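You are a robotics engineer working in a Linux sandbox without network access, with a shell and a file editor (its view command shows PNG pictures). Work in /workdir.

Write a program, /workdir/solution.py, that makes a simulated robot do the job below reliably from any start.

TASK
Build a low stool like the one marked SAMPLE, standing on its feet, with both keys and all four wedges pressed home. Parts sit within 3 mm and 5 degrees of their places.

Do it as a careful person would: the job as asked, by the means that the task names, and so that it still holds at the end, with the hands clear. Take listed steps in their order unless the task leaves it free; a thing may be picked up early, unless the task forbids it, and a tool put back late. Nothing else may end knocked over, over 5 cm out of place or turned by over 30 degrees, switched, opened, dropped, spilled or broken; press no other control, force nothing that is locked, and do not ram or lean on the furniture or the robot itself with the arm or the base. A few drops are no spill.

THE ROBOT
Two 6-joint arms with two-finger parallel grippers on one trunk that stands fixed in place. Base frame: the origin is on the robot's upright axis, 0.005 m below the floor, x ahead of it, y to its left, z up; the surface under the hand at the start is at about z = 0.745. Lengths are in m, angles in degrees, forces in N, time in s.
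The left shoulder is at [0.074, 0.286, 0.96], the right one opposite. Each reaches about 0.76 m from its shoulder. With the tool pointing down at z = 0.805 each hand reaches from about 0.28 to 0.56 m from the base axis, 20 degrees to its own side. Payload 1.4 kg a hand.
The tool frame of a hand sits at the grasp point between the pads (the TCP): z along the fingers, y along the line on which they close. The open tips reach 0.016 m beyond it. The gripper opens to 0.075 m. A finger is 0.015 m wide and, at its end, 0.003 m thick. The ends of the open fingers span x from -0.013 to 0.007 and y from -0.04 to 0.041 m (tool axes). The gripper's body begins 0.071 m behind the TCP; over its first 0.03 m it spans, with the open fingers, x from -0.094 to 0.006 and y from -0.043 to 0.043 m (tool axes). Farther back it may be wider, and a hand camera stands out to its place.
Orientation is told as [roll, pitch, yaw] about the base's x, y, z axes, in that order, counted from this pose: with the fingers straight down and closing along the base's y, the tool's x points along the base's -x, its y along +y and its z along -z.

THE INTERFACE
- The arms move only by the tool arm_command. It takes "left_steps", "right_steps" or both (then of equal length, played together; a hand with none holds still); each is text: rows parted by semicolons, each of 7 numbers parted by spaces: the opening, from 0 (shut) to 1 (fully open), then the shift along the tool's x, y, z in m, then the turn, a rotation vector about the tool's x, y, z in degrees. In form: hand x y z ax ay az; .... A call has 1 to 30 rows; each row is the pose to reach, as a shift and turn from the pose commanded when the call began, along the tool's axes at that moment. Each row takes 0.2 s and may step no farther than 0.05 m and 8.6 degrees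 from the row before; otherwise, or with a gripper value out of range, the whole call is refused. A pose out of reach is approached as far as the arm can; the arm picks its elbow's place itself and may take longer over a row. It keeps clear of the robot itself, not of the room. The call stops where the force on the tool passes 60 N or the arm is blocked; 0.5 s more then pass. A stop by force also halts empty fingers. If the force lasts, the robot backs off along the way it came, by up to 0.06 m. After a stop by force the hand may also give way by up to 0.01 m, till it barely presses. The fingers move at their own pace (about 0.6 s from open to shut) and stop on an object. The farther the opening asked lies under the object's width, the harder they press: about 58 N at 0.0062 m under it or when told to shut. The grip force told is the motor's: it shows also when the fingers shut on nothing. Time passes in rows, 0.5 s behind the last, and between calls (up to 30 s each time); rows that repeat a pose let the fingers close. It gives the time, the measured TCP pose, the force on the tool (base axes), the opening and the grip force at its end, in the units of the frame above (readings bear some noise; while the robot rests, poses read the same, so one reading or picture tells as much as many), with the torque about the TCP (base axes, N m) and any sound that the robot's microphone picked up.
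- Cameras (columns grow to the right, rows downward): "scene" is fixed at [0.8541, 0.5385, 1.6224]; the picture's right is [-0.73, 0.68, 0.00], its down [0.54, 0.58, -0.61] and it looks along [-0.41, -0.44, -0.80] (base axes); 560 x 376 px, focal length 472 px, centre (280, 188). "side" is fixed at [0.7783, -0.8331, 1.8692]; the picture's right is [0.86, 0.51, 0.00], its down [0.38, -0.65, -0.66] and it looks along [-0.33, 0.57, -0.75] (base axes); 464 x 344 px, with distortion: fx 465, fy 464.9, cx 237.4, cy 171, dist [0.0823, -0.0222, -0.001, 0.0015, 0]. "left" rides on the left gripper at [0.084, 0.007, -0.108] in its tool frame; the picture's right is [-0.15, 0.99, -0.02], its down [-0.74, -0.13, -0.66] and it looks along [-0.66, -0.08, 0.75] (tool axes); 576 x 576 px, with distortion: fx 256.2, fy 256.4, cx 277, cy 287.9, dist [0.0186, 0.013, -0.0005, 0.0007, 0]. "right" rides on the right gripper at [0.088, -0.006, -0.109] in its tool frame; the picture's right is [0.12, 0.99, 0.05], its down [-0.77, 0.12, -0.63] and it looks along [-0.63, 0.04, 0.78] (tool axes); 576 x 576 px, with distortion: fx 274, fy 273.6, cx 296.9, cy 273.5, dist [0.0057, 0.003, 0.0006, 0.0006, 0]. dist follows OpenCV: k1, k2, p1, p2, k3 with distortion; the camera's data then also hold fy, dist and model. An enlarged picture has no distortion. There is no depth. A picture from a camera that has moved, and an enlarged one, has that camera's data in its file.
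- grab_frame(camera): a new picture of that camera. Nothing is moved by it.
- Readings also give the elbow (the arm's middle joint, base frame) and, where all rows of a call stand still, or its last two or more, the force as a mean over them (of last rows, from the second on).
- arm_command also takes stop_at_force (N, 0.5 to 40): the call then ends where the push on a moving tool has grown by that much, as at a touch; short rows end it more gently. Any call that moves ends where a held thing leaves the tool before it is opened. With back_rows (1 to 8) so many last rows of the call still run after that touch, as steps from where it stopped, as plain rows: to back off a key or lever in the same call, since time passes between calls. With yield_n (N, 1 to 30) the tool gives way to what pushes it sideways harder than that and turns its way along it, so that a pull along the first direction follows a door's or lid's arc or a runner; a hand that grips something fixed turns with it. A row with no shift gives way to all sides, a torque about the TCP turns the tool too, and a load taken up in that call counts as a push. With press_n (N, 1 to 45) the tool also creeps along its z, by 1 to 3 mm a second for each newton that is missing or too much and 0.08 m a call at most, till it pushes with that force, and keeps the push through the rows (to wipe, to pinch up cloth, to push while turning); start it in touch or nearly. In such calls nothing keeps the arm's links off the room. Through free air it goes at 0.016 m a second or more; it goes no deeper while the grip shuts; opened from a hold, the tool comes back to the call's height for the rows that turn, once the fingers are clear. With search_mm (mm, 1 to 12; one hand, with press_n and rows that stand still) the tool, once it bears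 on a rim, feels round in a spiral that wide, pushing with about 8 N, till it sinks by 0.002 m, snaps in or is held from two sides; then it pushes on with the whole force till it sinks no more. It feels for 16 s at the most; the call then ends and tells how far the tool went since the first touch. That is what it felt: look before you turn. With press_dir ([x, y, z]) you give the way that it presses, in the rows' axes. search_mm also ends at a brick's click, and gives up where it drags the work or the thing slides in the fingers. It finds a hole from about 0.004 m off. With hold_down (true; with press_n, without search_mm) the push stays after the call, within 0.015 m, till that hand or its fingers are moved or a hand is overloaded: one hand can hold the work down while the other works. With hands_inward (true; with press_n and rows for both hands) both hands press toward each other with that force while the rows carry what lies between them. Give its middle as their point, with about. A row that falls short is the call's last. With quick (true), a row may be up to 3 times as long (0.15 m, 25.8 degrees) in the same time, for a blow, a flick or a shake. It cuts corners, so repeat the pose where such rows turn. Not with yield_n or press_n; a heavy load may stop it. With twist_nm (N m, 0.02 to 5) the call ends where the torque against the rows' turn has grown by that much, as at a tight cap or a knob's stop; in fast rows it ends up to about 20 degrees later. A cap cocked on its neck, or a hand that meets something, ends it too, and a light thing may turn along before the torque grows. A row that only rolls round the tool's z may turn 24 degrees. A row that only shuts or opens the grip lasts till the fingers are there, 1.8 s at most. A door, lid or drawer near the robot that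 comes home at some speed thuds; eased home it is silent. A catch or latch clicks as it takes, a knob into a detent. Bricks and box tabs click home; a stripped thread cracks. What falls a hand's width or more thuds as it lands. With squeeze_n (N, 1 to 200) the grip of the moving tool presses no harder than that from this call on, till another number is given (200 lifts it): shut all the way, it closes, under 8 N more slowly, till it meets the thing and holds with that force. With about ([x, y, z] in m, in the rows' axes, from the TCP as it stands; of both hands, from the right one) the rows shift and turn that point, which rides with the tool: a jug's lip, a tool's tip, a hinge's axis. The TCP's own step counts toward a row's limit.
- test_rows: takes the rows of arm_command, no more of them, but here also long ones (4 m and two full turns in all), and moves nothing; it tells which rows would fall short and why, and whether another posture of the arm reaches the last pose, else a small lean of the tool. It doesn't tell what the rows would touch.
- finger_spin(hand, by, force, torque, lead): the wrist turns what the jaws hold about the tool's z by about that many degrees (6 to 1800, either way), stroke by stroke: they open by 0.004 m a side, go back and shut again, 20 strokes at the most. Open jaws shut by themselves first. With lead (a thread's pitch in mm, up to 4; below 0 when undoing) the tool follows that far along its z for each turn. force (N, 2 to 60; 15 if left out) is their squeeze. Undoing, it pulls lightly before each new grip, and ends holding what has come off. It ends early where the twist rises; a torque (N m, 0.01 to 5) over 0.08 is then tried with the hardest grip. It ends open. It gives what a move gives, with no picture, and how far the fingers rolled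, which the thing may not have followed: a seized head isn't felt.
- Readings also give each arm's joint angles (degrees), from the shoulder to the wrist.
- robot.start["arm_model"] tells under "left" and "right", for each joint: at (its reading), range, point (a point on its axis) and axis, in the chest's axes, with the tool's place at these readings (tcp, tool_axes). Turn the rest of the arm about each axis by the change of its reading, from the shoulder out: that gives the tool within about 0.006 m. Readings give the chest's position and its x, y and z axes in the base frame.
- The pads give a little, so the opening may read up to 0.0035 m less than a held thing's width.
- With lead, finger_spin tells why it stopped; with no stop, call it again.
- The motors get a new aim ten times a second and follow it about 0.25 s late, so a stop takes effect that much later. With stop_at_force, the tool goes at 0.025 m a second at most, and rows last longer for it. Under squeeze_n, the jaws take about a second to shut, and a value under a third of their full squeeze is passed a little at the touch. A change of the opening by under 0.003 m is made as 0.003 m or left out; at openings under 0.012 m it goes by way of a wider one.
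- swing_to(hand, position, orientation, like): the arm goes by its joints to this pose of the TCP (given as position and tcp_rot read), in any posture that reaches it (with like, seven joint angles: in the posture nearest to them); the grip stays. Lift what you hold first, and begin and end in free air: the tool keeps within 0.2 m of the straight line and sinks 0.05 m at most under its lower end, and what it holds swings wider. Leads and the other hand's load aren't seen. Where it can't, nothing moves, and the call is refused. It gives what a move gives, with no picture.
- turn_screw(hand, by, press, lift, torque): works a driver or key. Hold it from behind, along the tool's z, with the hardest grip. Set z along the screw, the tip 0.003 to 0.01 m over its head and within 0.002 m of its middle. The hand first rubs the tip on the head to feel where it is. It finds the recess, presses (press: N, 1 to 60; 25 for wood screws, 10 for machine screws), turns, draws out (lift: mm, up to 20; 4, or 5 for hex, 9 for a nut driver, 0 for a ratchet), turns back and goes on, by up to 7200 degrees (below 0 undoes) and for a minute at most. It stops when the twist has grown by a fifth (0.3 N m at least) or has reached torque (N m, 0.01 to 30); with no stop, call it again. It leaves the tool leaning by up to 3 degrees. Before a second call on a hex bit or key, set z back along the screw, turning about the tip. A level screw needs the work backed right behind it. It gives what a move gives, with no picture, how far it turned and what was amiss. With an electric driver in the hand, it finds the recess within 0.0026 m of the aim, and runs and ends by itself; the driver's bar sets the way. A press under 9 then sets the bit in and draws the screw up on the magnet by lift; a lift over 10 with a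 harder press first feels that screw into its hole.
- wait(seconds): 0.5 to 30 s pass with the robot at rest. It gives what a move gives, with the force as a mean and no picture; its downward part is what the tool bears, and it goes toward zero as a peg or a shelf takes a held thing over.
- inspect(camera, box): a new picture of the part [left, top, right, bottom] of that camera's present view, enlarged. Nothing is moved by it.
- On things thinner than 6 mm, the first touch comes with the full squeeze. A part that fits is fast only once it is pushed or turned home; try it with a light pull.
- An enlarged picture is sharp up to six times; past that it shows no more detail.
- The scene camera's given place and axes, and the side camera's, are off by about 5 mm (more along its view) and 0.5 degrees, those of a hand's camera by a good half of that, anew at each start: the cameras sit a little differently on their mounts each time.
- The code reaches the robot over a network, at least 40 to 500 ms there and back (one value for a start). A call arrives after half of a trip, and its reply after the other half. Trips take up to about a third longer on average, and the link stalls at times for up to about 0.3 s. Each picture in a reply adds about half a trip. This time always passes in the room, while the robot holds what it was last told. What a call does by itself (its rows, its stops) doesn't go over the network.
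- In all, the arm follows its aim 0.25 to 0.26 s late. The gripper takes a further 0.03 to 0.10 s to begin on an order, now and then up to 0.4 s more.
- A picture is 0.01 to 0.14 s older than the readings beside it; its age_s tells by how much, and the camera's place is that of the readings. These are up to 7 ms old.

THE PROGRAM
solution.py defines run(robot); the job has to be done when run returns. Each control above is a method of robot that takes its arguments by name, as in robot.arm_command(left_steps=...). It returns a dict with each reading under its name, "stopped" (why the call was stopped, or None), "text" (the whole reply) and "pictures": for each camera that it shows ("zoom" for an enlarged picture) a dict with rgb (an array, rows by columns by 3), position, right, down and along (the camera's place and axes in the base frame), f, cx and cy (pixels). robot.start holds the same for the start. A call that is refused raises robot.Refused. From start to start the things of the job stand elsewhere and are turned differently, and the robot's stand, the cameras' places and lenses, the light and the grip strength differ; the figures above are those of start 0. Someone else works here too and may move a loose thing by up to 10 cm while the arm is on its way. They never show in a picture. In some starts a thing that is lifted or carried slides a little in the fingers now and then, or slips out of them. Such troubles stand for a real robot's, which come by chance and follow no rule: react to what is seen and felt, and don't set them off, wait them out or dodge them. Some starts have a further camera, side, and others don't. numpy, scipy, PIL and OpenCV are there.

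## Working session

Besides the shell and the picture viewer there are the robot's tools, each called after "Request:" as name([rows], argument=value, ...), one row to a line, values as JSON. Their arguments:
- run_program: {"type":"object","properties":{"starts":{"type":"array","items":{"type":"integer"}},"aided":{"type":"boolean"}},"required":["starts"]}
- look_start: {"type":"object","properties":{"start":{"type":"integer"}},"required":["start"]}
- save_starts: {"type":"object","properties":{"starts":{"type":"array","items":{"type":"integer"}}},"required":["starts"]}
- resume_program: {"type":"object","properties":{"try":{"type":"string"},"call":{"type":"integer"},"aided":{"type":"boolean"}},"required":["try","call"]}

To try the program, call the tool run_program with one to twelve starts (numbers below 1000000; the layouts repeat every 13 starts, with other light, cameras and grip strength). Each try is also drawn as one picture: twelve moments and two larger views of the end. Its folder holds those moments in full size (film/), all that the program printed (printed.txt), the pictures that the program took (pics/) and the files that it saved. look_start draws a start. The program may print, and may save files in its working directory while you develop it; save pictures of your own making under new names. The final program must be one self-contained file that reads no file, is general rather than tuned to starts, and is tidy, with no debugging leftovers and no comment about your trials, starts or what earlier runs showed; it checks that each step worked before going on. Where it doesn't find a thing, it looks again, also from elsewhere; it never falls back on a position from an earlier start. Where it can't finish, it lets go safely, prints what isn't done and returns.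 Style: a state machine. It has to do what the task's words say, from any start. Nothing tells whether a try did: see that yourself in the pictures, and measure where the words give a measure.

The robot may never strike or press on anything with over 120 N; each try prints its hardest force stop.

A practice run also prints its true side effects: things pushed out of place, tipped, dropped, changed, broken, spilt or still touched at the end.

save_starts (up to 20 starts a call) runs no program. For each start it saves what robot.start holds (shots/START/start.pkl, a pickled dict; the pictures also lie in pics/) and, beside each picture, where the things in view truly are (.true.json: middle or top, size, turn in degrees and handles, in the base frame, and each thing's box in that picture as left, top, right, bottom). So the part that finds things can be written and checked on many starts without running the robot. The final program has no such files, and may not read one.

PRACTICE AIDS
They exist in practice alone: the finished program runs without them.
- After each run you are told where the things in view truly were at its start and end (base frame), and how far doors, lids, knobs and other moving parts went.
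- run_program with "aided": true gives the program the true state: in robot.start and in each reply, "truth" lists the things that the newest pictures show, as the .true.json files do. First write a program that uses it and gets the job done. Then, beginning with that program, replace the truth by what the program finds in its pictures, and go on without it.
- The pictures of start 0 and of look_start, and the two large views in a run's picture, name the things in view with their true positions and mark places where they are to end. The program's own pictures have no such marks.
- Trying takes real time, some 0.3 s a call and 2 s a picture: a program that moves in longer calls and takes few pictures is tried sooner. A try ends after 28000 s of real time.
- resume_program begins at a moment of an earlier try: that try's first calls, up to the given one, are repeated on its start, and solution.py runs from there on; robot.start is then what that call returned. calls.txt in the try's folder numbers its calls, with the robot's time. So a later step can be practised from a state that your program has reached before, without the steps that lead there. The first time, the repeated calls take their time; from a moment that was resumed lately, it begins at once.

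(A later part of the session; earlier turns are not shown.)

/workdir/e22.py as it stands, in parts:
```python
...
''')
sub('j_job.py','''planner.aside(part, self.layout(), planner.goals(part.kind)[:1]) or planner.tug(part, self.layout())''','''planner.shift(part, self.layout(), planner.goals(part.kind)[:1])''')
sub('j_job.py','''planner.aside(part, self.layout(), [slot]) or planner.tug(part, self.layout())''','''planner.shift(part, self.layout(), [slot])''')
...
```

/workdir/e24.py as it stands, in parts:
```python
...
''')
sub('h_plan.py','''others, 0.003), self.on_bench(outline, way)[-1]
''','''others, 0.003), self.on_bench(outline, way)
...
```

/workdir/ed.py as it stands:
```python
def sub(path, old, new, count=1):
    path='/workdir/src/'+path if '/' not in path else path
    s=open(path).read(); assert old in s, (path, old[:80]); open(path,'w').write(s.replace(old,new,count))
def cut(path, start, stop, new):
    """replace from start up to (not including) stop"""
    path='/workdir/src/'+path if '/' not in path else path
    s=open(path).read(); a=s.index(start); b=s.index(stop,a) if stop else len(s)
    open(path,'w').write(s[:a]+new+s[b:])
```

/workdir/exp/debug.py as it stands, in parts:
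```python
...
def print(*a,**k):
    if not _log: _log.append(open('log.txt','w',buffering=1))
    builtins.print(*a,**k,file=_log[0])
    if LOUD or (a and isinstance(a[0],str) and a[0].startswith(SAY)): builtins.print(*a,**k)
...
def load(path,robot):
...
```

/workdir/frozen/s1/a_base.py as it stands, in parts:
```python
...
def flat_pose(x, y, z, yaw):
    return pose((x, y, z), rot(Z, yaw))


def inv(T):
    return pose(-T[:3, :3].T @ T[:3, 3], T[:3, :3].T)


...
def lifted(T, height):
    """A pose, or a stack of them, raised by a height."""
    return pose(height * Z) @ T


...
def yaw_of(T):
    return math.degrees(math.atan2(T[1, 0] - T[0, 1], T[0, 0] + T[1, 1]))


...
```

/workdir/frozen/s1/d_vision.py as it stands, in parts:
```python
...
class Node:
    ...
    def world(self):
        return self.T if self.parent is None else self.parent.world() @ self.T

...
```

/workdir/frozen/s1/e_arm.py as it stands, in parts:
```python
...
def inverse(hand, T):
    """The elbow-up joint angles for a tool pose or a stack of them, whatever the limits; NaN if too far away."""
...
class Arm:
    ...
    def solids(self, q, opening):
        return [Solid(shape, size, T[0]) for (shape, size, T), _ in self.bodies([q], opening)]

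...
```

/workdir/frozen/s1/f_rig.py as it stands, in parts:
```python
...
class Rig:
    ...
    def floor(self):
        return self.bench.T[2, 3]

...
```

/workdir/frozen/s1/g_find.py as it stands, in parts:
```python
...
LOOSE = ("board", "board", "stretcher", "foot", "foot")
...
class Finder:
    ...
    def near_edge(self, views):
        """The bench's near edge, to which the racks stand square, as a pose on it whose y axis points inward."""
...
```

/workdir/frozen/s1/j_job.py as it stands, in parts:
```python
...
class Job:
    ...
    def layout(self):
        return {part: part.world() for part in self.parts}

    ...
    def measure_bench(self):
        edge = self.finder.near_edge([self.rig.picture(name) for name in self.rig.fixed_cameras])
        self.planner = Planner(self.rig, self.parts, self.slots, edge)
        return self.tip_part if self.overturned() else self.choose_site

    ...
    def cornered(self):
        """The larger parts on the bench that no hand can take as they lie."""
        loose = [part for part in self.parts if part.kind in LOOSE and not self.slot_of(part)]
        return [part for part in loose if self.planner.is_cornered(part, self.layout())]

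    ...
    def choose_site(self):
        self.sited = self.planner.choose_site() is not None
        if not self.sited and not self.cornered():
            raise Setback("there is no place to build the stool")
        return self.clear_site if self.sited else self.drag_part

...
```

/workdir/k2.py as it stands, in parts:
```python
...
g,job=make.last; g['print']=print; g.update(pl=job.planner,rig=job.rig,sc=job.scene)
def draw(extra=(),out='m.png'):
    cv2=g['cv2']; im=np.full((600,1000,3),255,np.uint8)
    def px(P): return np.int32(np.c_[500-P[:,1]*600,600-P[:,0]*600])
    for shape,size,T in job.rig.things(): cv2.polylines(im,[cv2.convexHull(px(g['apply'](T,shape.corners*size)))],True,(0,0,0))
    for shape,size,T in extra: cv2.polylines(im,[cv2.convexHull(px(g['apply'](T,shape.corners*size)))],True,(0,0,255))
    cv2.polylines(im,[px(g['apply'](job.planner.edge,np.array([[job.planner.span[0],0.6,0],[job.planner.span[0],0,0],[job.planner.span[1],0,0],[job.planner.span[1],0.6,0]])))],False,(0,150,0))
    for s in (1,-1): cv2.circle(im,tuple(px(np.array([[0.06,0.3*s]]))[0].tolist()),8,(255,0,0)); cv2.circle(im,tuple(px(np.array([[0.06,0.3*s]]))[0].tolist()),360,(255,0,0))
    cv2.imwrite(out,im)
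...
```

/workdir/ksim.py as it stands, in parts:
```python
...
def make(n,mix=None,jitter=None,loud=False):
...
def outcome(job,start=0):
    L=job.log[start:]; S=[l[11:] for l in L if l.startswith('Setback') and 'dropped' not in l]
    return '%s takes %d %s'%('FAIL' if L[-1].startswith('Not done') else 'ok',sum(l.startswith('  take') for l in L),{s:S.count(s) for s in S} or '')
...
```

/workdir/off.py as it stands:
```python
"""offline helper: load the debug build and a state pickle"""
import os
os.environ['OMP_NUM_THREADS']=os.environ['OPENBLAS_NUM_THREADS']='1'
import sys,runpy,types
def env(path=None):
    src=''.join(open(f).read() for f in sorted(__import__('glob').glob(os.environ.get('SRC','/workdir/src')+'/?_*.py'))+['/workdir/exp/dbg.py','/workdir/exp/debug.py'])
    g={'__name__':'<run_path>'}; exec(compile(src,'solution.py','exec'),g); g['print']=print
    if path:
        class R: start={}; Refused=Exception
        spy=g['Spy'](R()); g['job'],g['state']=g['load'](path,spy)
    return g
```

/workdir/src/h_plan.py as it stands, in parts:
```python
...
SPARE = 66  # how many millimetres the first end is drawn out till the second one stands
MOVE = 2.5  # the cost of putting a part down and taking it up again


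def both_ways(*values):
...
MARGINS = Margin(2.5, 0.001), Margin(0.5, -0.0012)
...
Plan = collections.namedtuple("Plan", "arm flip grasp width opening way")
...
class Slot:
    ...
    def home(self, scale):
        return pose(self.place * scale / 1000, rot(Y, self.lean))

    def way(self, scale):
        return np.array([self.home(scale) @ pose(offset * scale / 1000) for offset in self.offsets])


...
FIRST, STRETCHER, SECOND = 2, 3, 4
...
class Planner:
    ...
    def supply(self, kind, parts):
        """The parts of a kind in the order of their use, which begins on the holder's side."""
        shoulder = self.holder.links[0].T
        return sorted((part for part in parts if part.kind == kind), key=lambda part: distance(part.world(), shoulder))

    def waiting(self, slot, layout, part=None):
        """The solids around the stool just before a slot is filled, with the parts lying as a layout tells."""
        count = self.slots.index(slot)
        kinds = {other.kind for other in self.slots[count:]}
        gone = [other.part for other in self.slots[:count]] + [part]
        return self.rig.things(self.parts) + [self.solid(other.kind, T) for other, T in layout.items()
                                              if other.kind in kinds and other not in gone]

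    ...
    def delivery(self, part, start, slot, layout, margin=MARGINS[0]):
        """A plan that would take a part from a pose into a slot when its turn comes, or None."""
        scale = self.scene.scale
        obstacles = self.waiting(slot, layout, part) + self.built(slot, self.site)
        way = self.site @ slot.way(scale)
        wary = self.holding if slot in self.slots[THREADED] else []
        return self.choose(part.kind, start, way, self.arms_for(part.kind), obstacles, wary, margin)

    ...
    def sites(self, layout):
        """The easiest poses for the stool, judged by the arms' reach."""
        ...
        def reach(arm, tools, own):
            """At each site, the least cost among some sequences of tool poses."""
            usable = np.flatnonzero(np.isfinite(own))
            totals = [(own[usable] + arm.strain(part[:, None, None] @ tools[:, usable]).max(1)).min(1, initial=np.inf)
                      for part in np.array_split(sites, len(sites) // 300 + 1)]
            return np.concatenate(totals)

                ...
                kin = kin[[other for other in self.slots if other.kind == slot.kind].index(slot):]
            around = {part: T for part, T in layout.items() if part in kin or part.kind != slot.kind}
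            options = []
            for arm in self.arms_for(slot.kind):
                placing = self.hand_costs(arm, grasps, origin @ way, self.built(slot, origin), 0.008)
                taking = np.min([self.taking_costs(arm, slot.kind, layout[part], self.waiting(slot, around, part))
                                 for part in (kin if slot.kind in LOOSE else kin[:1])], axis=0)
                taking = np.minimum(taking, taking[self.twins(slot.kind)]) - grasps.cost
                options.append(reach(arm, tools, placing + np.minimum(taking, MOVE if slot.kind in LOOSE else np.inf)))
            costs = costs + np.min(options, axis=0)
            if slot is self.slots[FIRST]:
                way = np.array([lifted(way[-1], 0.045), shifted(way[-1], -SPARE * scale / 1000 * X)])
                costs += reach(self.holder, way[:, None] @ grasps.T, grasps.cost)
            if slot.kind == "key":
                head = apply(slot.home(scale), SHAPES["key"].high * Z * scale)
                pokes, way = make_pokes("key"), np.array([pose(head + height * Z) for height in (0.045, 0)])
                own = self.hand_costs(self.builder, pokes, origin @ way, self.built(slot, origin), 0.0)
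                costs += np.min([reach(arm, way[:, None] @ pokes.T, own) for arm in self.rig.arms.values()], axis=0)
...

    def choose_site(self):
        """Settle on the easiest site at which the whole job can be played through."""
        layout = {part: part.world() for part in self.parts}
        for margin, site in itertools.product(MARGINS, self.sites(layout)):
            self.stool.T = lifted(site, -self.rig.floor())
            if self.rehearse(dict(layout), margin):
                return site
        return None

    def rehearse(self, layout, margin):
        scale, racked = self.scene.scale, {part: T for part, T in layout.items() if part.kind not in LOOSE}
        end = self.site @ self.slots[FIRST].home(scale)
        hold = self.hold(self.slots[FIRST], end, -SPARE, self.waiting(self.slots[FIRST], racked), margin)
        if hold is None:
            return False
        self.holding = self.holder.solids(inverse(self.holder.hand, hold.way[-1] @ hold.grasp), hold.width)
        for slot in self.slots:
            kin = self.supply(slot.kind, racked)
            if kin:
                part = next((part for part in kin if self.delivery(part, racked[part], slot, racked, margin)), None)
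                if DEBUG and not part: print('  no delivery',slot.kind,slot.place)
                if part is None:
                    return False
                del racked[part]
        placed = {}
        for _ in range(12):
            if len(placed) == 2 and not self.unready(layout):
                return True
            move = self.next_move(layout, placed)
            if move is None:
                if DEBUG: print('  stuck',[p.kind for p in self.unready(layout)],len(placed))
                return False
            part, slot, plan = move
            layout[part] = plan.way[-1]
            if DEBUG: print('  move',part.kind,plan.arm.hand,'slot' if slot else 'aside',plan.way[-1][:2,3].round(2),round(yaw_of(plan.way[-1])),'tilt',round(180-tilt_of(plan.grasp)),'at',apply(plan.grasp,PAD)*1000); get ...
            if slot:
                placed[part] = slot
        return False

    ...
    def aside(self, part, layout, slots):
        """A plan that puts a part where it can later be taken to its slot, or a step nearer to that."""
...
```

```bash
cd /workdir; ps aux | grep ksim | head; tail -3 frozen/d1.txt; wc -l frozen/*.txt; which py-spy; grep "FAIL\|{\|takes 1[6-9]\|takes [2-9][0-9]\|Error" frozen/s1.txt
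```

```text
agent    21542  0.0  0.0   4320  2684 ?        S    08:26   0:00 grep ksim
base 23 ok takes 15 
drop 24 1 stretcher rest 0 at [ 494. -228.] yaw 143 ok takes 9  5s
drop 24 2 foot rest 0 at [ 547. -118.] yaw -87 ok takes 8  5s
  246 frozen/d1.txt
   78 frozen/p1.txt
   40 frozen/s1.txt
  364 total
shove 1018  FAIL takes 0 {'choose_site: there is no place to build the stool': 18} 76swhich: no py-spy in (/usr/local/sbin:/usr/local/bin:/usr/sbin:/usr/bin:/sbin:/bin)
```

```bash
cd /workdir && ps aux | grep "[k]sim" | awk '{print $2,$3,$10}'; kill -9 21006; kill -INT 21284 21476; sleep 3; tail -42 frozen/d1.txt | grep "File\|drop"; tail -60 frozen/s1.txt | grep "File\|shove" | tail -14
```

```text
21006 11.2 6:28
21284 98.5 33:38
21476 98.6 25:41
drop 21 6 end rest 1 at [ 595. -198.] yaw -163 ok takes 3  1s
drop 21 7 key rest 2 at [417. 146.] yaw 125 ok takes 2  1s
drop 21 8 key rest 2 at [ 445. -201.] yaw -105 ok takes 2  2s
drop 21 9 board rest 0 at [557.  54.] yaw -79 ok takes 1  1s
drop 21 10 board rest 0 at [616. 473.] yaw 62 ok takes 1  0s
drop 21 11 wedge rest 1 at [531.  -9.] yaw 118 ok takes 1  8s
drop 21 12 wedge rest 1 at [ 402. -335.] yaw 37 ok takes 1  1s
drop 21 13 wedge rest 1 at [ 419. -395.] yaw 178 ok takes 1  1s
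drop 21 14 wedge rest 1 at [ 455. -486.] yaw -146 ok takes 2  1s
drop 22 1 stretcher rest 0 at [ 490. -496.] yaw 8 ok takes 6  4s
drop 22 2 foot rest 2 at [492.  94.] yaw 82 ok takes 8  6s
drop 22 3 foot rest 0 at [504. -57.] yaw -104 ok takes 5  4s
drop 22 4 end rest 1 at [ 609. -189.] yaw -70 ok takes 9  5s
drop 22 5 stretcher rest 0 at [ 596. -199.] yaw -136 ok takes 2  1s
drop 22 6 end rest 1 at [508. -61.] yaw -85 ok takes 3  2s
drop 22 7 key rest 2 at [451.  79.] yaw -33 ok takes 3  6s
drop 22 8 key rest 2 at [ 510. -397.] yaw 155 ok takes 2  4s
drop 22 9 board rest 0 at [622.  -0.] yaw -131 ok takes 1  1s
drop 22 10 board rest 1 at [513.  49.] yaw -38 ok takes 2  4s
drop 22 11 wedge rest 1 at [ 535. -125.] yaw 43 ok takes 1  1s
drop 22 12 wedge rest 1 at [ 516. -193.] yaw -137 ok takes 2  7s
drop 22 13 wedge rest 1 at [ 371. -407.] yaw 145 ok takes 1  0s
drop 22 14 wedge rest 1 at [ 495. -318.] yaw -150 ok takes 3  4s
drop 23 1 board rest 0 at [398. 428.] yaw -111 ok takes 6  3s
drop 23 2 foot rest 2 at [423.  54.] yaw -110 ok takes 8  7s
drop 23 3 foot rest 0 at [610. 405.] yaw 136 ok takes 5  3s
drop 23 4 end rest 1 at [517.  27.] yaw 25 ok takes 9  6s
drop 23 5 stretcher rest 1 at [603. -68.] yaw -135 ok takes 5  7s
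drop 23 6 end rest 2 at [464. -26.] yaw 10 ok takes 5  3s
drop 23 7 key rest 2 at [ 522. -198.] yaw -78 ok takes 1  0s
drop 23 8 key rest 2 at [ 379. -167.] yaw 51 FAIL takes 0 {'drag_part: no key can be brought to its place': 13} 53s
drop 23 9 board rest 0 at [532.  82.] yaw 94 ok takes 2  3s
drop 23 10 board rest 1 at [552.  18.] yaw 86 ok takes 2  5s
drop 23 11 wedge rest 1 at [ 511. -166.] yaw 174 ok takes 1  0s
drop 23 12 wedge rest 1 at [ 514. -141.] yaw -160 ok takes 2  5s
drop 23 13 wedge rest 1 at [ 384. -191.] yaw -18 ok takes 1  0s
drop 23 14 wedge rest 1 at [ 488. -364.] yaw 90 ok takes 1  1s
drop 24 1 stretcher rest 0 at [ 494. -228.] yaw 143 ok takes 9  5s
drop 24 2 foot rest 0 at [ 547. -118.] yaw -87 ok takes 8  5s
shove 1078 board [545. 323.] -> [604. 258.] ok takes 11  10s
shove 1081 foot [570. 172.] -> [576. 232.] ok takes 11  11s
shove 1084 board [442. 131.] -> [522. 149.] ok takes 11  14s
shove 1087 foot [415. 196.] -> [478. 215.] ok takes 11  9s
shove 1090 stretcher [ 470. -211.] -> [ 447. -266.] ok takes 11  21s
shove 1093 board [496. 166.] -> [587. 195.] ok takes 12  14s
shove 1096 board [399. 401.] -> [453. 393.] ok takes 13  15s
shove 1099 board [ 521. -118.] -> [ 480. -180.] ok takes 11  14s
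shove 1102 foot [512. 511.] -> [470. 488.] ok takes 11  13s
shove 1105 board [431. 132.] -> [445.  93.] ok takes 12  18s
shove 1108 board [304. 459.] -> [339. 423.] ok takes 12  24s
shove 1111 board [377. 264.] -> [390. 178.] ok takes 12  25s
shove 1114 stretcher [543.  -4.] -> [556. -73.] ok takes 11  10s
shove 1117 foot [466. -79.] -> [508. -65.] ok takes 13  13s
```

```bash
cd /workdir && (python3 k2.py 24 3 1 <<'EOF' | tail -1
draw(out='m2.png')
EOF
python3 k2.py s 1018 1 <<'EOF' | tail -22
class D:
    def __gt__(s,o): return True
DEBUG=D(); pl.choose_site()
draw(out='m3.png')
EOF
) & python3 k2.py s 1120 0 <<'EOF' | tail -30
job.measure_bench(); pl=job.planner
draw(); print([p.kind for p in job.cornered()])
class D:
    def __gt__(s,o): return False
DEBUG=D(); layout=job.layout()
for site in list(pl.sites(layout))[:2]:
    pl.stool.T=lifted(site,-rig.floor()); t=time.time(); print(pl.rehearse(dict(layout),MARGINS[0]),time.time()-t)
EOF
wait; python3 -c "
import cv2,numpy as np
cv2.imwrite('m.png',np.vstack([cv2.imread(f)[50:480] for f in ('m.png','m2.png','m3.png')]))"
```

```text
drop 24 3 foot rest 0 at [707. 100.] yaw 1 ok takes 0  1s
> measure_bench
Setback in choose_site: there is no place to build the stool
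shove 1018  ok takes 0 {'choose_site: there is no place to build the stool': 1} 4s
    wedge [-95. -34. 138.] 4751
    wedge [-95.  34. 138.] 3735
    wedge [ 95. -34. 138.] 3021
    wedge [ 95.  34. 138.] 1137
    board [  0. -34. 134.] 1137
    board [  0.  34. 134.] 1137
    key [-109.8    0.    59.6] 962
    key [109.8   0.   59.6] 81
    stretcher [ 0.  0. 56.] 81
    end [-95.   0.  24.] 3
    end [95.  0. 24.] 3
    foot [-95.   0.   0.] 3
    foot [95.  0.  0.] 3
sites 3 [46.2 47.4 47.6]
  no delivery key [-109.8    0.    59.6]
  no delivery key [-109.8    0.    59.6]Traceback (most recent call last):
  File "/workdir/k2.py", line 13, in <module>
    try: ksim.shove(int(a[1]),True) if a[0]=='s' else ksim.drops(int(a[0]),int(a[1])) if int(a[1]) else ksim.plain(int(a[0]),True)
         ~~~~~~~~~~^^^^^^^^^^^^^^^^
  File "/workdir/ksim.py", line 116, in shove
    print('shove',seed,job.what,outcome(job),'%.0fs'%(time.time()-t),flush=True); return g,job
                                ~~~~~~~^^^^^
  File "/workdir/ksim.py", line 97, in outcome
    return '%s takes %d %s'%('FAIL' if L[-1].startswith('Not done') else 'ok',sum(l.startswith('  take') for l in L),{s:S.count(s) for s in S} or '')
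                                       ~^^^^
IndexError: list index out of range
```

View /workdir/m.png

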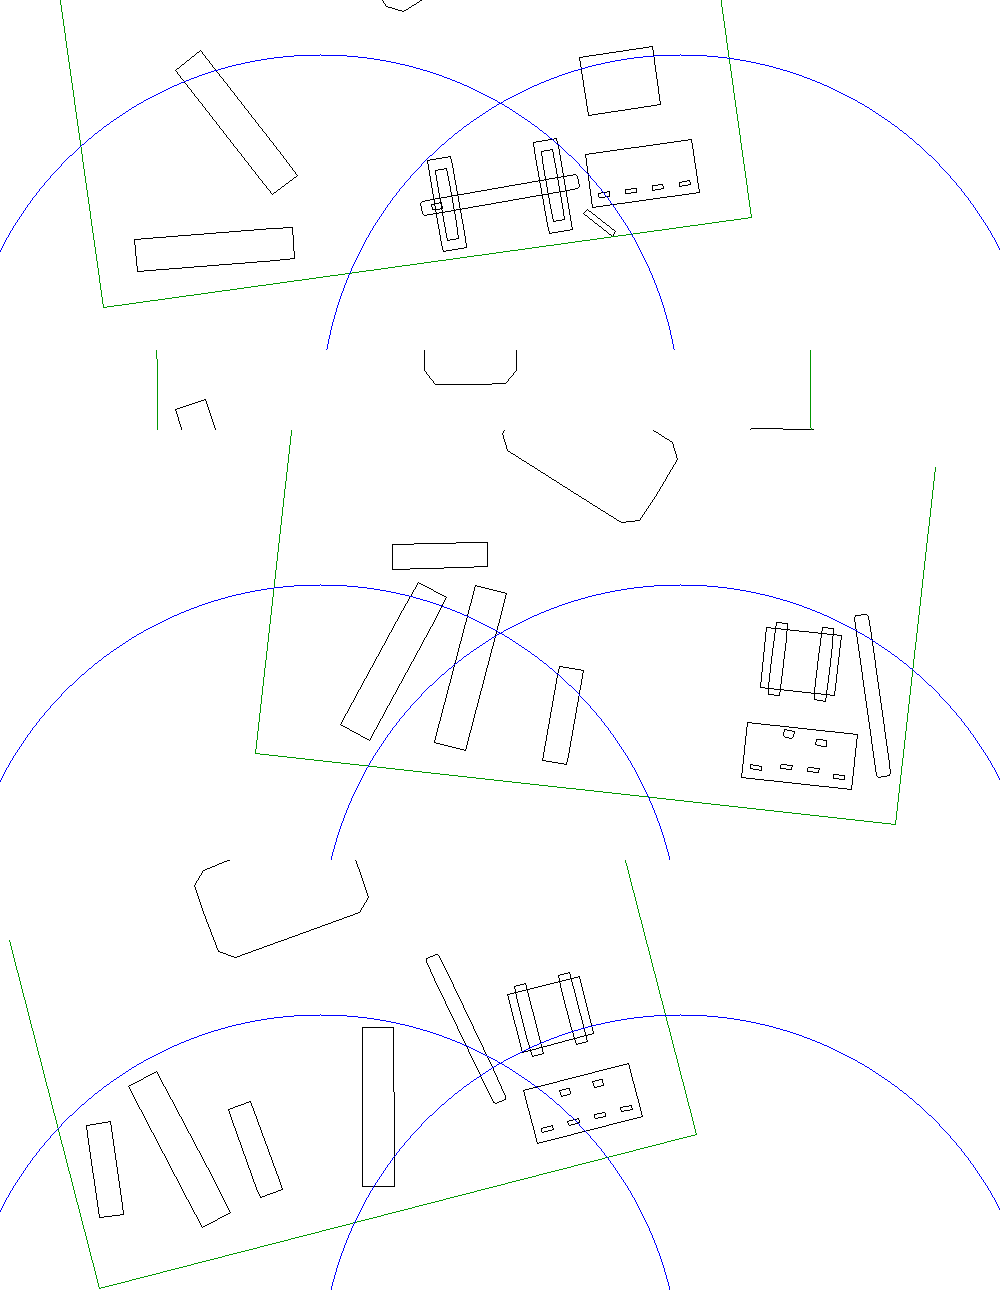

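```bash
cd /workdir && python3 - <<'EOF'
import pickle,numpy as np
np.set_printoptions(precision=0,suppress=True)
for n,(F,s,items) in enumerate(pickle.load(open('layouts.pkl','rb'))):
    R=np.linalg.inv(F); print(n,'robot in rack frame',R[:2,3]*1000,'yaw %.0f'%np.degrees(np.arctan2(R[1,0],R[0,0])),'rack in robot frame',F[:3,3]*1000,'%.3f'%s)
EOF
cat > k3.py <<'EOF'
"""feasibility over the robot's stand (in the rack's frame)"""
import ksim,sys,time,numpy as np,itertools
g,job=ksim.make(int(sys.argv[1])); globals().update({k:v for k,v in g.items() if not k.startswith('__') and k!='print'})
rig=job.rig; sc=job.scene; base={n:n.T for n in sc.nodes if n.parent is rig.bench}; F=job.finder.key_rack.T; edge=job.finder.near_edge()
for yaw in eval(sys.argv[2]):
  for y in (-325,-400,-465):
    out=[]
    for x in (-560,-520,-230,-190):
        D=inv(flat_pose(x/1000,y/1000,0,yaw))@inv(F); D[2,3]=0
        for n,T in base.items(): n.T=D@T
        pl=Planner(rig,job.parts,job.slots,D@edge); t=time.time(); layout=job.layout()
        racked={p:T for p,T in layout.items() if p.kind not in LOOSE}
        pl.unready=lambda l:[]; pl.next_move=lambda l,placed:(job.parts[3+len(placed)],1,Plan(0,0,0,0,0,[np.eye(4)]))
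        S=list(pl.sites(layout)); ok=[]
        for m in MARGINS:
            c=0
            for site in S[:6]:
                pl.stool.T=lifted(site,-rig.floor()); c+=pl.rehearse(dict(layout),m)
            ok.append(c)
        out.append('%2d:%d/%d'%(len(S),*ok))
    print('yaw',yaw,'y',y,'  '.join(out),flush=True)
EOF
python3 k3.py 4 "(73,82)" > a.txt & python3 k3.py 4 "(92,105)" > b.txt; wait; cat a.txt b.txt
```

```text
0 robot in rack frame [-362. -351.] yaw 96 rack in robot frame [ 310. -397.   -0.] 0.988
1 robot in rack frame [-369. -416.] yaw 95 rack in robot frame [ 379. -406.    0.] 0.944
2 robot in rack frame [-228. -447.] yaw 83 rack in robot frame [ 471. -171.   -0.] 0.930
3 robot in rack frame [-225. -339.] yaw 94 rack in robot frame [ 324. -246.    0.] 0.956
4 robot in rack frame [-277. -444.] yaw 77 rack in robot frame [ 494. -172.   -0.] 0.949
5 robot in rack frame [-327. -370.] yaw 97 rack in robot frame [ 330. -367.   -0.] 0.943
6 robot in rack frame [-403. -357.] yaw 102 rack in robot frame [ 269. -466.   -0.] 0.965
7 robot in rack frame [-520. -405.] yaw 75 rack in robot frame [ 524. -399.   -0.] 0.992
8 robot in rack frame [-346. -436.] yaw 86 rack in robot frame [ 459. -315.   -0.] 0.937
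9 robot in rack frame [-353. -441.] yaw 86 rack in robot frame [ 463. -323.   -0.] 0.941
10 robot in rack frame [-287. -423.] yaw 83 rack in robot frame [ 454. -235.   -0.] 0.941
11 robot in rack frame [-397. -414.] yaw 99 rack in robot frame [ 346. -458.   -0.] 0.966
12 robot in rack frame [-271. -452.] yaw 93 rack in robot frame [ 436. -295.    0.] 0.969
yaw 73 y -325 40:6/6  40:6/6  40:4/4  40:3/3
yaw 73 y -400 40:5/5  40:5/5  11:3/5   6:3/3
yaw 73 y -465  0:0/0   0:0/0   2:0/2   1:0/1
yaw 82 y -325 40:6/6  40:6/6  40:4/4  40:4/4
yaw 82 y -400 40:6/6  40:6/6  30:5/6  17:5/6
yaw 82 y -465 32:5/5  30:6/6   5:0/0   2:0/1
yaw 92 y -325 40:6/6  40:6/6  40:4/4  40:4/4
yaw 92 y -400 40:6/6  40:6/6  40:5/6  40:5/6
yaw 92 y -465 40:6/6  40:6/6   3:3/3   0:0/0
yaw 105 y -325 40:6/6  40:6/6  40:6/6  40:5/5
yaw 105 y -400 40:6/6  40:6/6  40:6/6  40:5/5
yaw 105 y -465 40:6/6  40:6/6  24:6/6  11:6/6
```

```bash
cd /workdir && cat > k4.py <<'EOF'
"""limits at corner stands"""
import ksim,sys,time,numpy as np,itertools
g,job=ksim.make(4); globals().update({k:v for k,v in g.items() if not k.startswith('__') and k!='print'})
rig=job.rig; sc=job.scene; base={n:n.T for n in sc.nodes if n.parent is rig.bench}; F=job.finder.key_rack.T; edge=job.finder.near_edge()
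class D_:
    def __gt__(s,o): return True
g['DEBUG']=D_(); g['print']=lambda *a:print(a[1][0]+str(a[3]) if len(a)==4 else a[0].strip()+' '+str(a[1]),end=' ')
for x,y,yaw in eval(sys.argv[1]):
        D=inv(flat_pose(x/1000,y/1000,0,yaw))@inv(F); D[2,3]=0
        for n,T in base.items(): n.T=D@T
        pl=Planner(rig,job.parts,job.slots,D@edge); t=time.time(); layout=job.layout()
        pl.unready=lambda l:[]; pl.next_move=lambda l,placed:(job.parts[3+len(placed)],1,Plan(rig.arms['left'],0,np.eye(4),0,0,[np.eye(4)]))
        print('\n',x,y,yaw,end=': '); s=pl.choose_site(); print('=>',s is not None and ((s[:2,3]*1000).round(),round(yaw_of(s))),'%.0fs'%(time.time()-t))
EOF
python3 k4.py "[(-560,-465,73),(-520,-465,73),(-520,-450,75),(-230,-465,82),(-190,-465,92),(-210,-455,75),(-210,-455,88)]"
```

```text
 -560 -465 73: w3781 w2893 w1141 w1008 b975 b891 k0 => False 3s

 -520 -465 73: w3376 w2535 w908 w792 b784 b734 k0 => False 3s

 -520 -450 75: w4578 w3624 w1576 w1381 b1357 b1281 k151 k69 s69 e45 e45 f45 f45 sites 45 move foot move foot => (array([470., -15.]), -80) 4s

 -230 -465 82: w5046 w4883 w3442 w1354 b1354 b1323 k170 k67 s64 e22 e22 f22 f22 sites 22 no delivery key no delivery key no delivery key no delivery key no delivery key no delivery key no delivery key no delivery key no delivery key no delivery key => False 5s

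 -190 -465 92: w5262 w4916 w3071 w1406 b1395 b1319 k1 k0 => False 4s

 -210 -455 75: w3542 w3495 w3248 w2651 b2593 b2591 k2332 k1979 s569 e4 e4 f4 f4 sites 4 move foot move foot => (array([425., 150.]), -80) 6s

 -210 -455 88: w5732 w5482 w3707 w1640 b1632 b1573 k212 k74 s71 e37 e37 f37 f37 sites 37 no delivery key no delivery key no delivery key no delivery key no delivery key move foot move foot => (array([440., 105.]), -90) 5s
```

```bash
cd /workdir; grep -l "PLAN key" runs/*/log.txt | while read f; do if grep -A1 "STATE tip_part" $f | grep -q . && grep -A4 "STATE tip_part" $f | grep -q "PLAN key"; then echo $f $(tail -1 $f | cut -c1-80); fi; done
```

```text
runs/086_start55/log.txt !! in again [870]
runs/087_start55/log.txt !! in again [689]
runs/095_start206/log.txt Not done; not found: wedge; not built in: wedge, wedge, wedge, wedge.
```

```bash
cd /workdir && for f in runs/086_start55 runs/087_start55 runs/095_start206; do echo $f; grep "STATE\|PLAN\|!!" $f/log.txt | grep -v next_step | grep -B1 -A7 "STATE tip_part" | cut -c1-130 | head -24; done; cat exp/inject.py
```

```text
runs/086_start55
!! found key moved 36 turned 114 up [   0. -100.    0.] low 0 [431]
STATE tip_part call 433 real 515 cpu 11 scale 0.954 floor 735.1
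STATE drag_part call 433 real 516 cpu 12 scale 0.954 floor 735.1
 PLAN key right at [-0.  10.8 30.5] close z tilt 16 to [ 468.3 -129.9  739.9] 84
!!  dragged [15. 26.  0.] [-5.3 -2.5  3.8] [-2.2 -0.2 -0.4]
!! lost key [446]
STATE search call 448 real 541 cpu 15 scale 0.954 floor 735.1
!! found key moved 4 turned 0 up [  0.3 100.    0.1] low 0 [478]
STATE tip_part call 480 real 579 cpu 20 scale 0.954 floor 735.1
 PLAN key right at [ 0.   4.8 54.4] close x tilt 74 to [ 418.6 -367.4  740.9] 102
STATE tip_part call 503 real 609 cpu 23 scale 0.954 floor 735.1
 PLAN key right at [ 0.   4.2 54.4] close x tilt 82 to [ 418.6 -367.4  740.8] 102
!! [522] the key isn't where it should be ['tip_part', 'move', 'watch'] []
STATE recover call 522 real 636 cpu 25 scale 0.954 floor 735.1
!! lost key [526]
STATE search call 528 real 644 cpu 25 scale 0.954 floor 735.1
!! [579] the key can't be found ['search'] []
STATE recover call 579 real 712 cpu 33 scale 0.954 floor 735.1
runs/087_start55
!! found key moved 37 turned 115 up [   0. -100.    0.] low 0 [426]
STATE tip_part call 428 real 54 cpu 11 scale 0.954 floor 735.1
STATE drag_part call 428 real 55 cpu 12 scale 0.954 floor 735.1
 PLAN key right at [-0.  10.8 30.5] close z tilt 16 to [ 468.3 -129.9  739.9] 84
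!!  dragged [15. 26.  0.] [-3.1 -3.5  5.8] [-4.5 -2.4 -0.6]
!! lost key [443]
STATE search call 445 real 83 cpu 15 scale 0.954 floor 735.0
!! found key moved 6 turned 0 up [  0.5 100.    0.3] low -0 [480]
STATE tip_part call 482 real 128 cpu 21 scale 0.954 floor 734.9
 PLAN key right at [ 0.   4.2 54.4] close x tilt 82 to [479.9 -41.5 740.7] 14
STATE tip_part call 510 real 166 cpu 24 scale 0.954 floor 734.9
 PLAN key right at [ 0.   5.5 54.4] close x tilt -58 to [ 269.1 -371.8  735.9] 153
STATE fetch_part call 537 real 211 cpu 27 scale 0.954 floor 734.9
 PLAN key right at [ 0.   0.  52.5] close y tilt 0 to [ 349.7 -103.5  814.3] -90
STATE start_pin call 550 real 229 cpu 28 scale 0.954 floor 734.9
STATE drive_key call 580 real 294 cpu 35 scale 0.954 floor 734.9
 PLAN key right at [0.  4.6 6.7] close x tilt 8 to [ 350.3 -107.2  851.3] -90
STATE fetch_part call 678 real 432 cpu 46 scale 0.954 floor 735.0
runs/095_start206
!! found key moved 47 turned 104 up [  0. 100.   0.] low 0 [326]
STATE tip_part call 328 real 923 cpu 98 scale 0.966 floor 746.2
 PLAN key right at [ 0.   5.4 55.1] close x tilt 60 to [ 518.5 -340.1  747.2] 91
STATE fetch_part call 352 real 974 cpu 102 scale 0.966 floor 746.2
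 PLAN key right at [ 0.   0.  53.1] close y tilt 8 to [416.7 -58.8 826.3] -100
STATE start_pin call 365 real 998 cpu 104 scale 0.966 floor 746.2
STATE drive_key call 402 real 1097 cpu 111 scale 0.966 floor 746.7
 PLAN key right at [0.  4.6 6.7] close x tilt 8 to [416.9 -53.5 864.7] -100
STATE fetch_part call 485 real 1254 cpu 120 scale 0.966 floor 746.8


import fcntl,inspect as _ins
def _pop():
    with open('/workdir/cases.txt','r+') as f:
        fcntl.flock(f,fcntl.LOCK_EX); L=f.read().split('\n'); f.seek(0); f.truncate(); f.write('\n'.join(L[1:])); return L[0]
CASES=[]; JOB=[]; STOP_EARLY=False
_play=Rig.play
def play(self,plans,hold=0,**o):
    job=JOB[0] if JOB else None
    if job and CASES and job.carrier() in plans and len(plans)==1:
        arm=job.carrier(); slot,where,frac=CASES[0]; names=[f.function for f in _ins.stack(0)]
        ns=job.next_slot()
        ok=job.slots.index(ns)==slot and ns.kind==arm.load.kind and {'lift':'fetch' in names and 'glide' in names,'travel':'carry' in names and 'travel' in names,'lineup':'line_up' in names,'stop':'bring' in names and 'line_up' not in names}[where]
        if ok:
            CASES.pop(0); rows=plans[arm]; _play(self,{arm:rows[:max(1,int(len(rows)*frac))]},0)
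            print('!! INJECT',slot,arm.load.kind,where,frac,'height %.0f'%(1000*(heights(self.scene.solid(arm.load,arm.load.world()[None]))[0]-self.floor())),'[%d]'%self.robot.n)
            if where!='stop':
                arm.grip=(arm.gripped+0.004)/FULL_OPENING; _play(self,{arm:[(arm.aim,arm.lean)]},4)
                arm.grip=0; _play(self,{arm:[(arm.aim,arm.lean)]},4)
            arm.aim=arm.q
            raise Setback('injected')
    return _play(self,plans,hold,**o)
Rig.play=play
_next=Job.next_step
def next_step(self):
    if not JOB:
        JOB.append(self); line=_pop(); print('!! CASE',line)
        for c in line.split(';'):
            a,b,f=c.split(); CASES.append((int(a),b,float(f)))
        JOB.append(CASES[-1][0])
    st=_next(self)
    if STOP_EARLY and not CASES and st.__name__=='fetch_part' and self.slots.index(self.next_slot())>max(JOB[1],4*(JOB[1]>1)):
        print('!! recovered [%d]'%self.rig.robot.n); return None
    return st
Job.next_step=next_step
```

```bash
cd /workdir && cat > e25.py <<'EOF'
from ed import *
cut('h_plan.py','''    def choose_site(self):''','''        placed = {}
''','''    def choose_site(self):
        """Settle on the easiest site at which the whole job can be played through; tell whether there is one."""
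        layout = {part: part.world() for part in self.parts}
        options = itertools.product(MARGINS, self.sites(layout))
        verdicts = (self.can_clear(dict(layout)) for margin, site in options if self.can_build(site, layout, margin))
        return any(itertools.islice(verdicts, 12))

    def can_build(self, site, layout, margin):
        """Take a site, and tell whether the racked parts can be built in there; at a pinch, keys change hands."""
        self.stool.T = lifted(site, -self.rig.floor())
        first, racked = self.slots[FIRST], {part: T for part, T in layout.items() if part.kind not in LOOSE}
        hold = self.hold(first, site @ first.home(self.scene.scale), -SPARE, self.waiting(first, racked), margin)
        if hold is None:
            return False
        self.holding = self.holder.solids(inverse(self.holder.hand, hold.way[-1] @ hold.grasp), hold.width)

        def can_go(part, slot):
            return (self.delivery(part, racked[part], slot, racked, margin)
                    or (margin is MARGINS[-1] and self.aside(part, racked, [slot])))

        for slot in self.slots:
            if slot.kind not in LOOSE:
                part = next((part for part in self.supply(slot.kind, racked) if can_go(part, slot)), None)
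                if DEBUG and not part: print('  no delivery',slot.kind,slot.place)
                if part is None:
                    return False
                del racked[part]
        return True

    def can_clear(self, layout):
        """Whether the feet can be set on the site, and the other loose parts be laid ready."""
''')
sub('j_job.py','''self.planner.choose_site() is not None''','''self.planner.choose_site()''')
sub('h_plan.py','''                options.append(reach(arm, tools, placing + np.minimum(taking, MOVE if slot.kind in LOOSE else np.inf)))
''','''                options.append(reach(arm, tools, placing + np.minimum(taking, DETOURS.get(slot.kind, np.inf))))
''')
sub('h_plan.py','''taking it up again
''','''taking it up again
DETOURS = {**dict.fromkeys(LOOSE, MOVE), "key": 10 * MOVE}  # the same by kind: a key stands on its tip meanwhile
''')
sub('/workdir/ksim.py',"L=job.log[start:]","L=['']+job.log[start:]")
sub('/workdir/k4.py',"s=pl.choose_site();","s=pl.site if pl.choose_site() else None;")
EOF
PYTHONPATH=. python3 e25.py; python3 k4.py "[(-560,-465,73),(-520,-465,73),(-520,-450,75),(-230,-465,82),(-190,-465,92),(-210,-455,75),(-210,-455,88),(-190,-465,73)]" > a.txt & python3 k2.py s 1120 0 <<'EOF' | tail -30
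job.measure_bench(); pl=job.planner
draw(); print([p.kind for p in job.cornered()])
class D:
    def __gt__(s,o): return False
DEBUG=D(); layout=job.layout()
for site in list(pl.sites(layout))[:2]:
    t=time.time(); print(pl.can_build(site,layout,MARGINS[0]),pl.can_clear(dict(layout)),time.time()-t)
EOF
wait; cat a.txt | cut -c1-400
```

```text
shove 1120  ok takes 0  0s
['foot']
sites 24 [30.1 30.3 31.  31.2 32. ]
  no delivery key [-109.8    0.    59.6]
  move board left aside [0.4 0.6] 92 tilt 8 at [ 0.   0.  10.5]
  move foot left slot [0.4 0.2] -80 tilt 16 at [-0.   0.  11.1]
  stuck [] 1
False False 2.627530574798584
  move board left aside [0.4 0.6] 92 tilt 8 at [ 0.   0.  10.5]
  move foot left slot [0.4 0.2] -80 tilt 16 at [-0.   0.  11.1]
  stuck [] 1
True False 2.610499382019043

 -560 -465 73: w3781 w2893 w1141 w1008 b975 b891 k424 k137 s45 e44 e0 => False 3s

 -520 -465 73: w3376 w2535 w908 w792 b784 b734 k382 k135 s43 e42 e42 f42 f42 sites 42 no delivery key no delivery key no delivery key no delivery key no delivery key no delivery key no delivery end no delivery end no delivery end no delivery end move foot move foot => (array([485.,  15.]), -80) 4s

 -520 -450 75: w4578 w3624 w1576 w1381 b1357 b1281 k654 k314 s174 e135 e135 f135 f135 sites 135 move foot move foot => (array([470., -15.]), -80) 4s

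 -230 -465 82: w5046 w4883 w3442 w1354 b1354 b1323 k908 k873 s548 e26 e26 f26 f26 sites 26 no delivery key no delivery key no delivery key no delivery key no delivery key no delivery key no delivery key no delivery end move foot move foot => (array([455.,  75.]), -80) 5s

 -190 -465 92: w5262 w4916 w3071 w1406 b1395 b1319 k618 k536 s341 e34 e34 f34 f34 sites 34 no delivery key no delivery key no delivery key no delivery key no delivery key no delivery end no delivery end move foot move foot => (array([470.,  45.]), -90) 4s

 -210 -455 75: w3542 w3495 w3248 w2651 b2593 b2591 k2337 k1988 s571 e4 e4 f4 f4 sites 4 move foot move foot => (array([425., 150.]), -80) 6s

 -210 -455 88: w5732 w5482 w3707 w1640 b1632 b1573 k958 k882 s562 e54 e54 f54 f54 sites 54 no delivery key no delivery key no delivery key no delivery key no delivery key move foot move foot => (array([440., 105.]), -90) 5s

 -190 -465 73: w2377 w2348 w2195 w1831 b1810 b1809 k1628 k1391 s372 e1 e1 f1 f1 sites 1 no delivery key move foot move foot => (array([425., 180.]), -70) 5s
```

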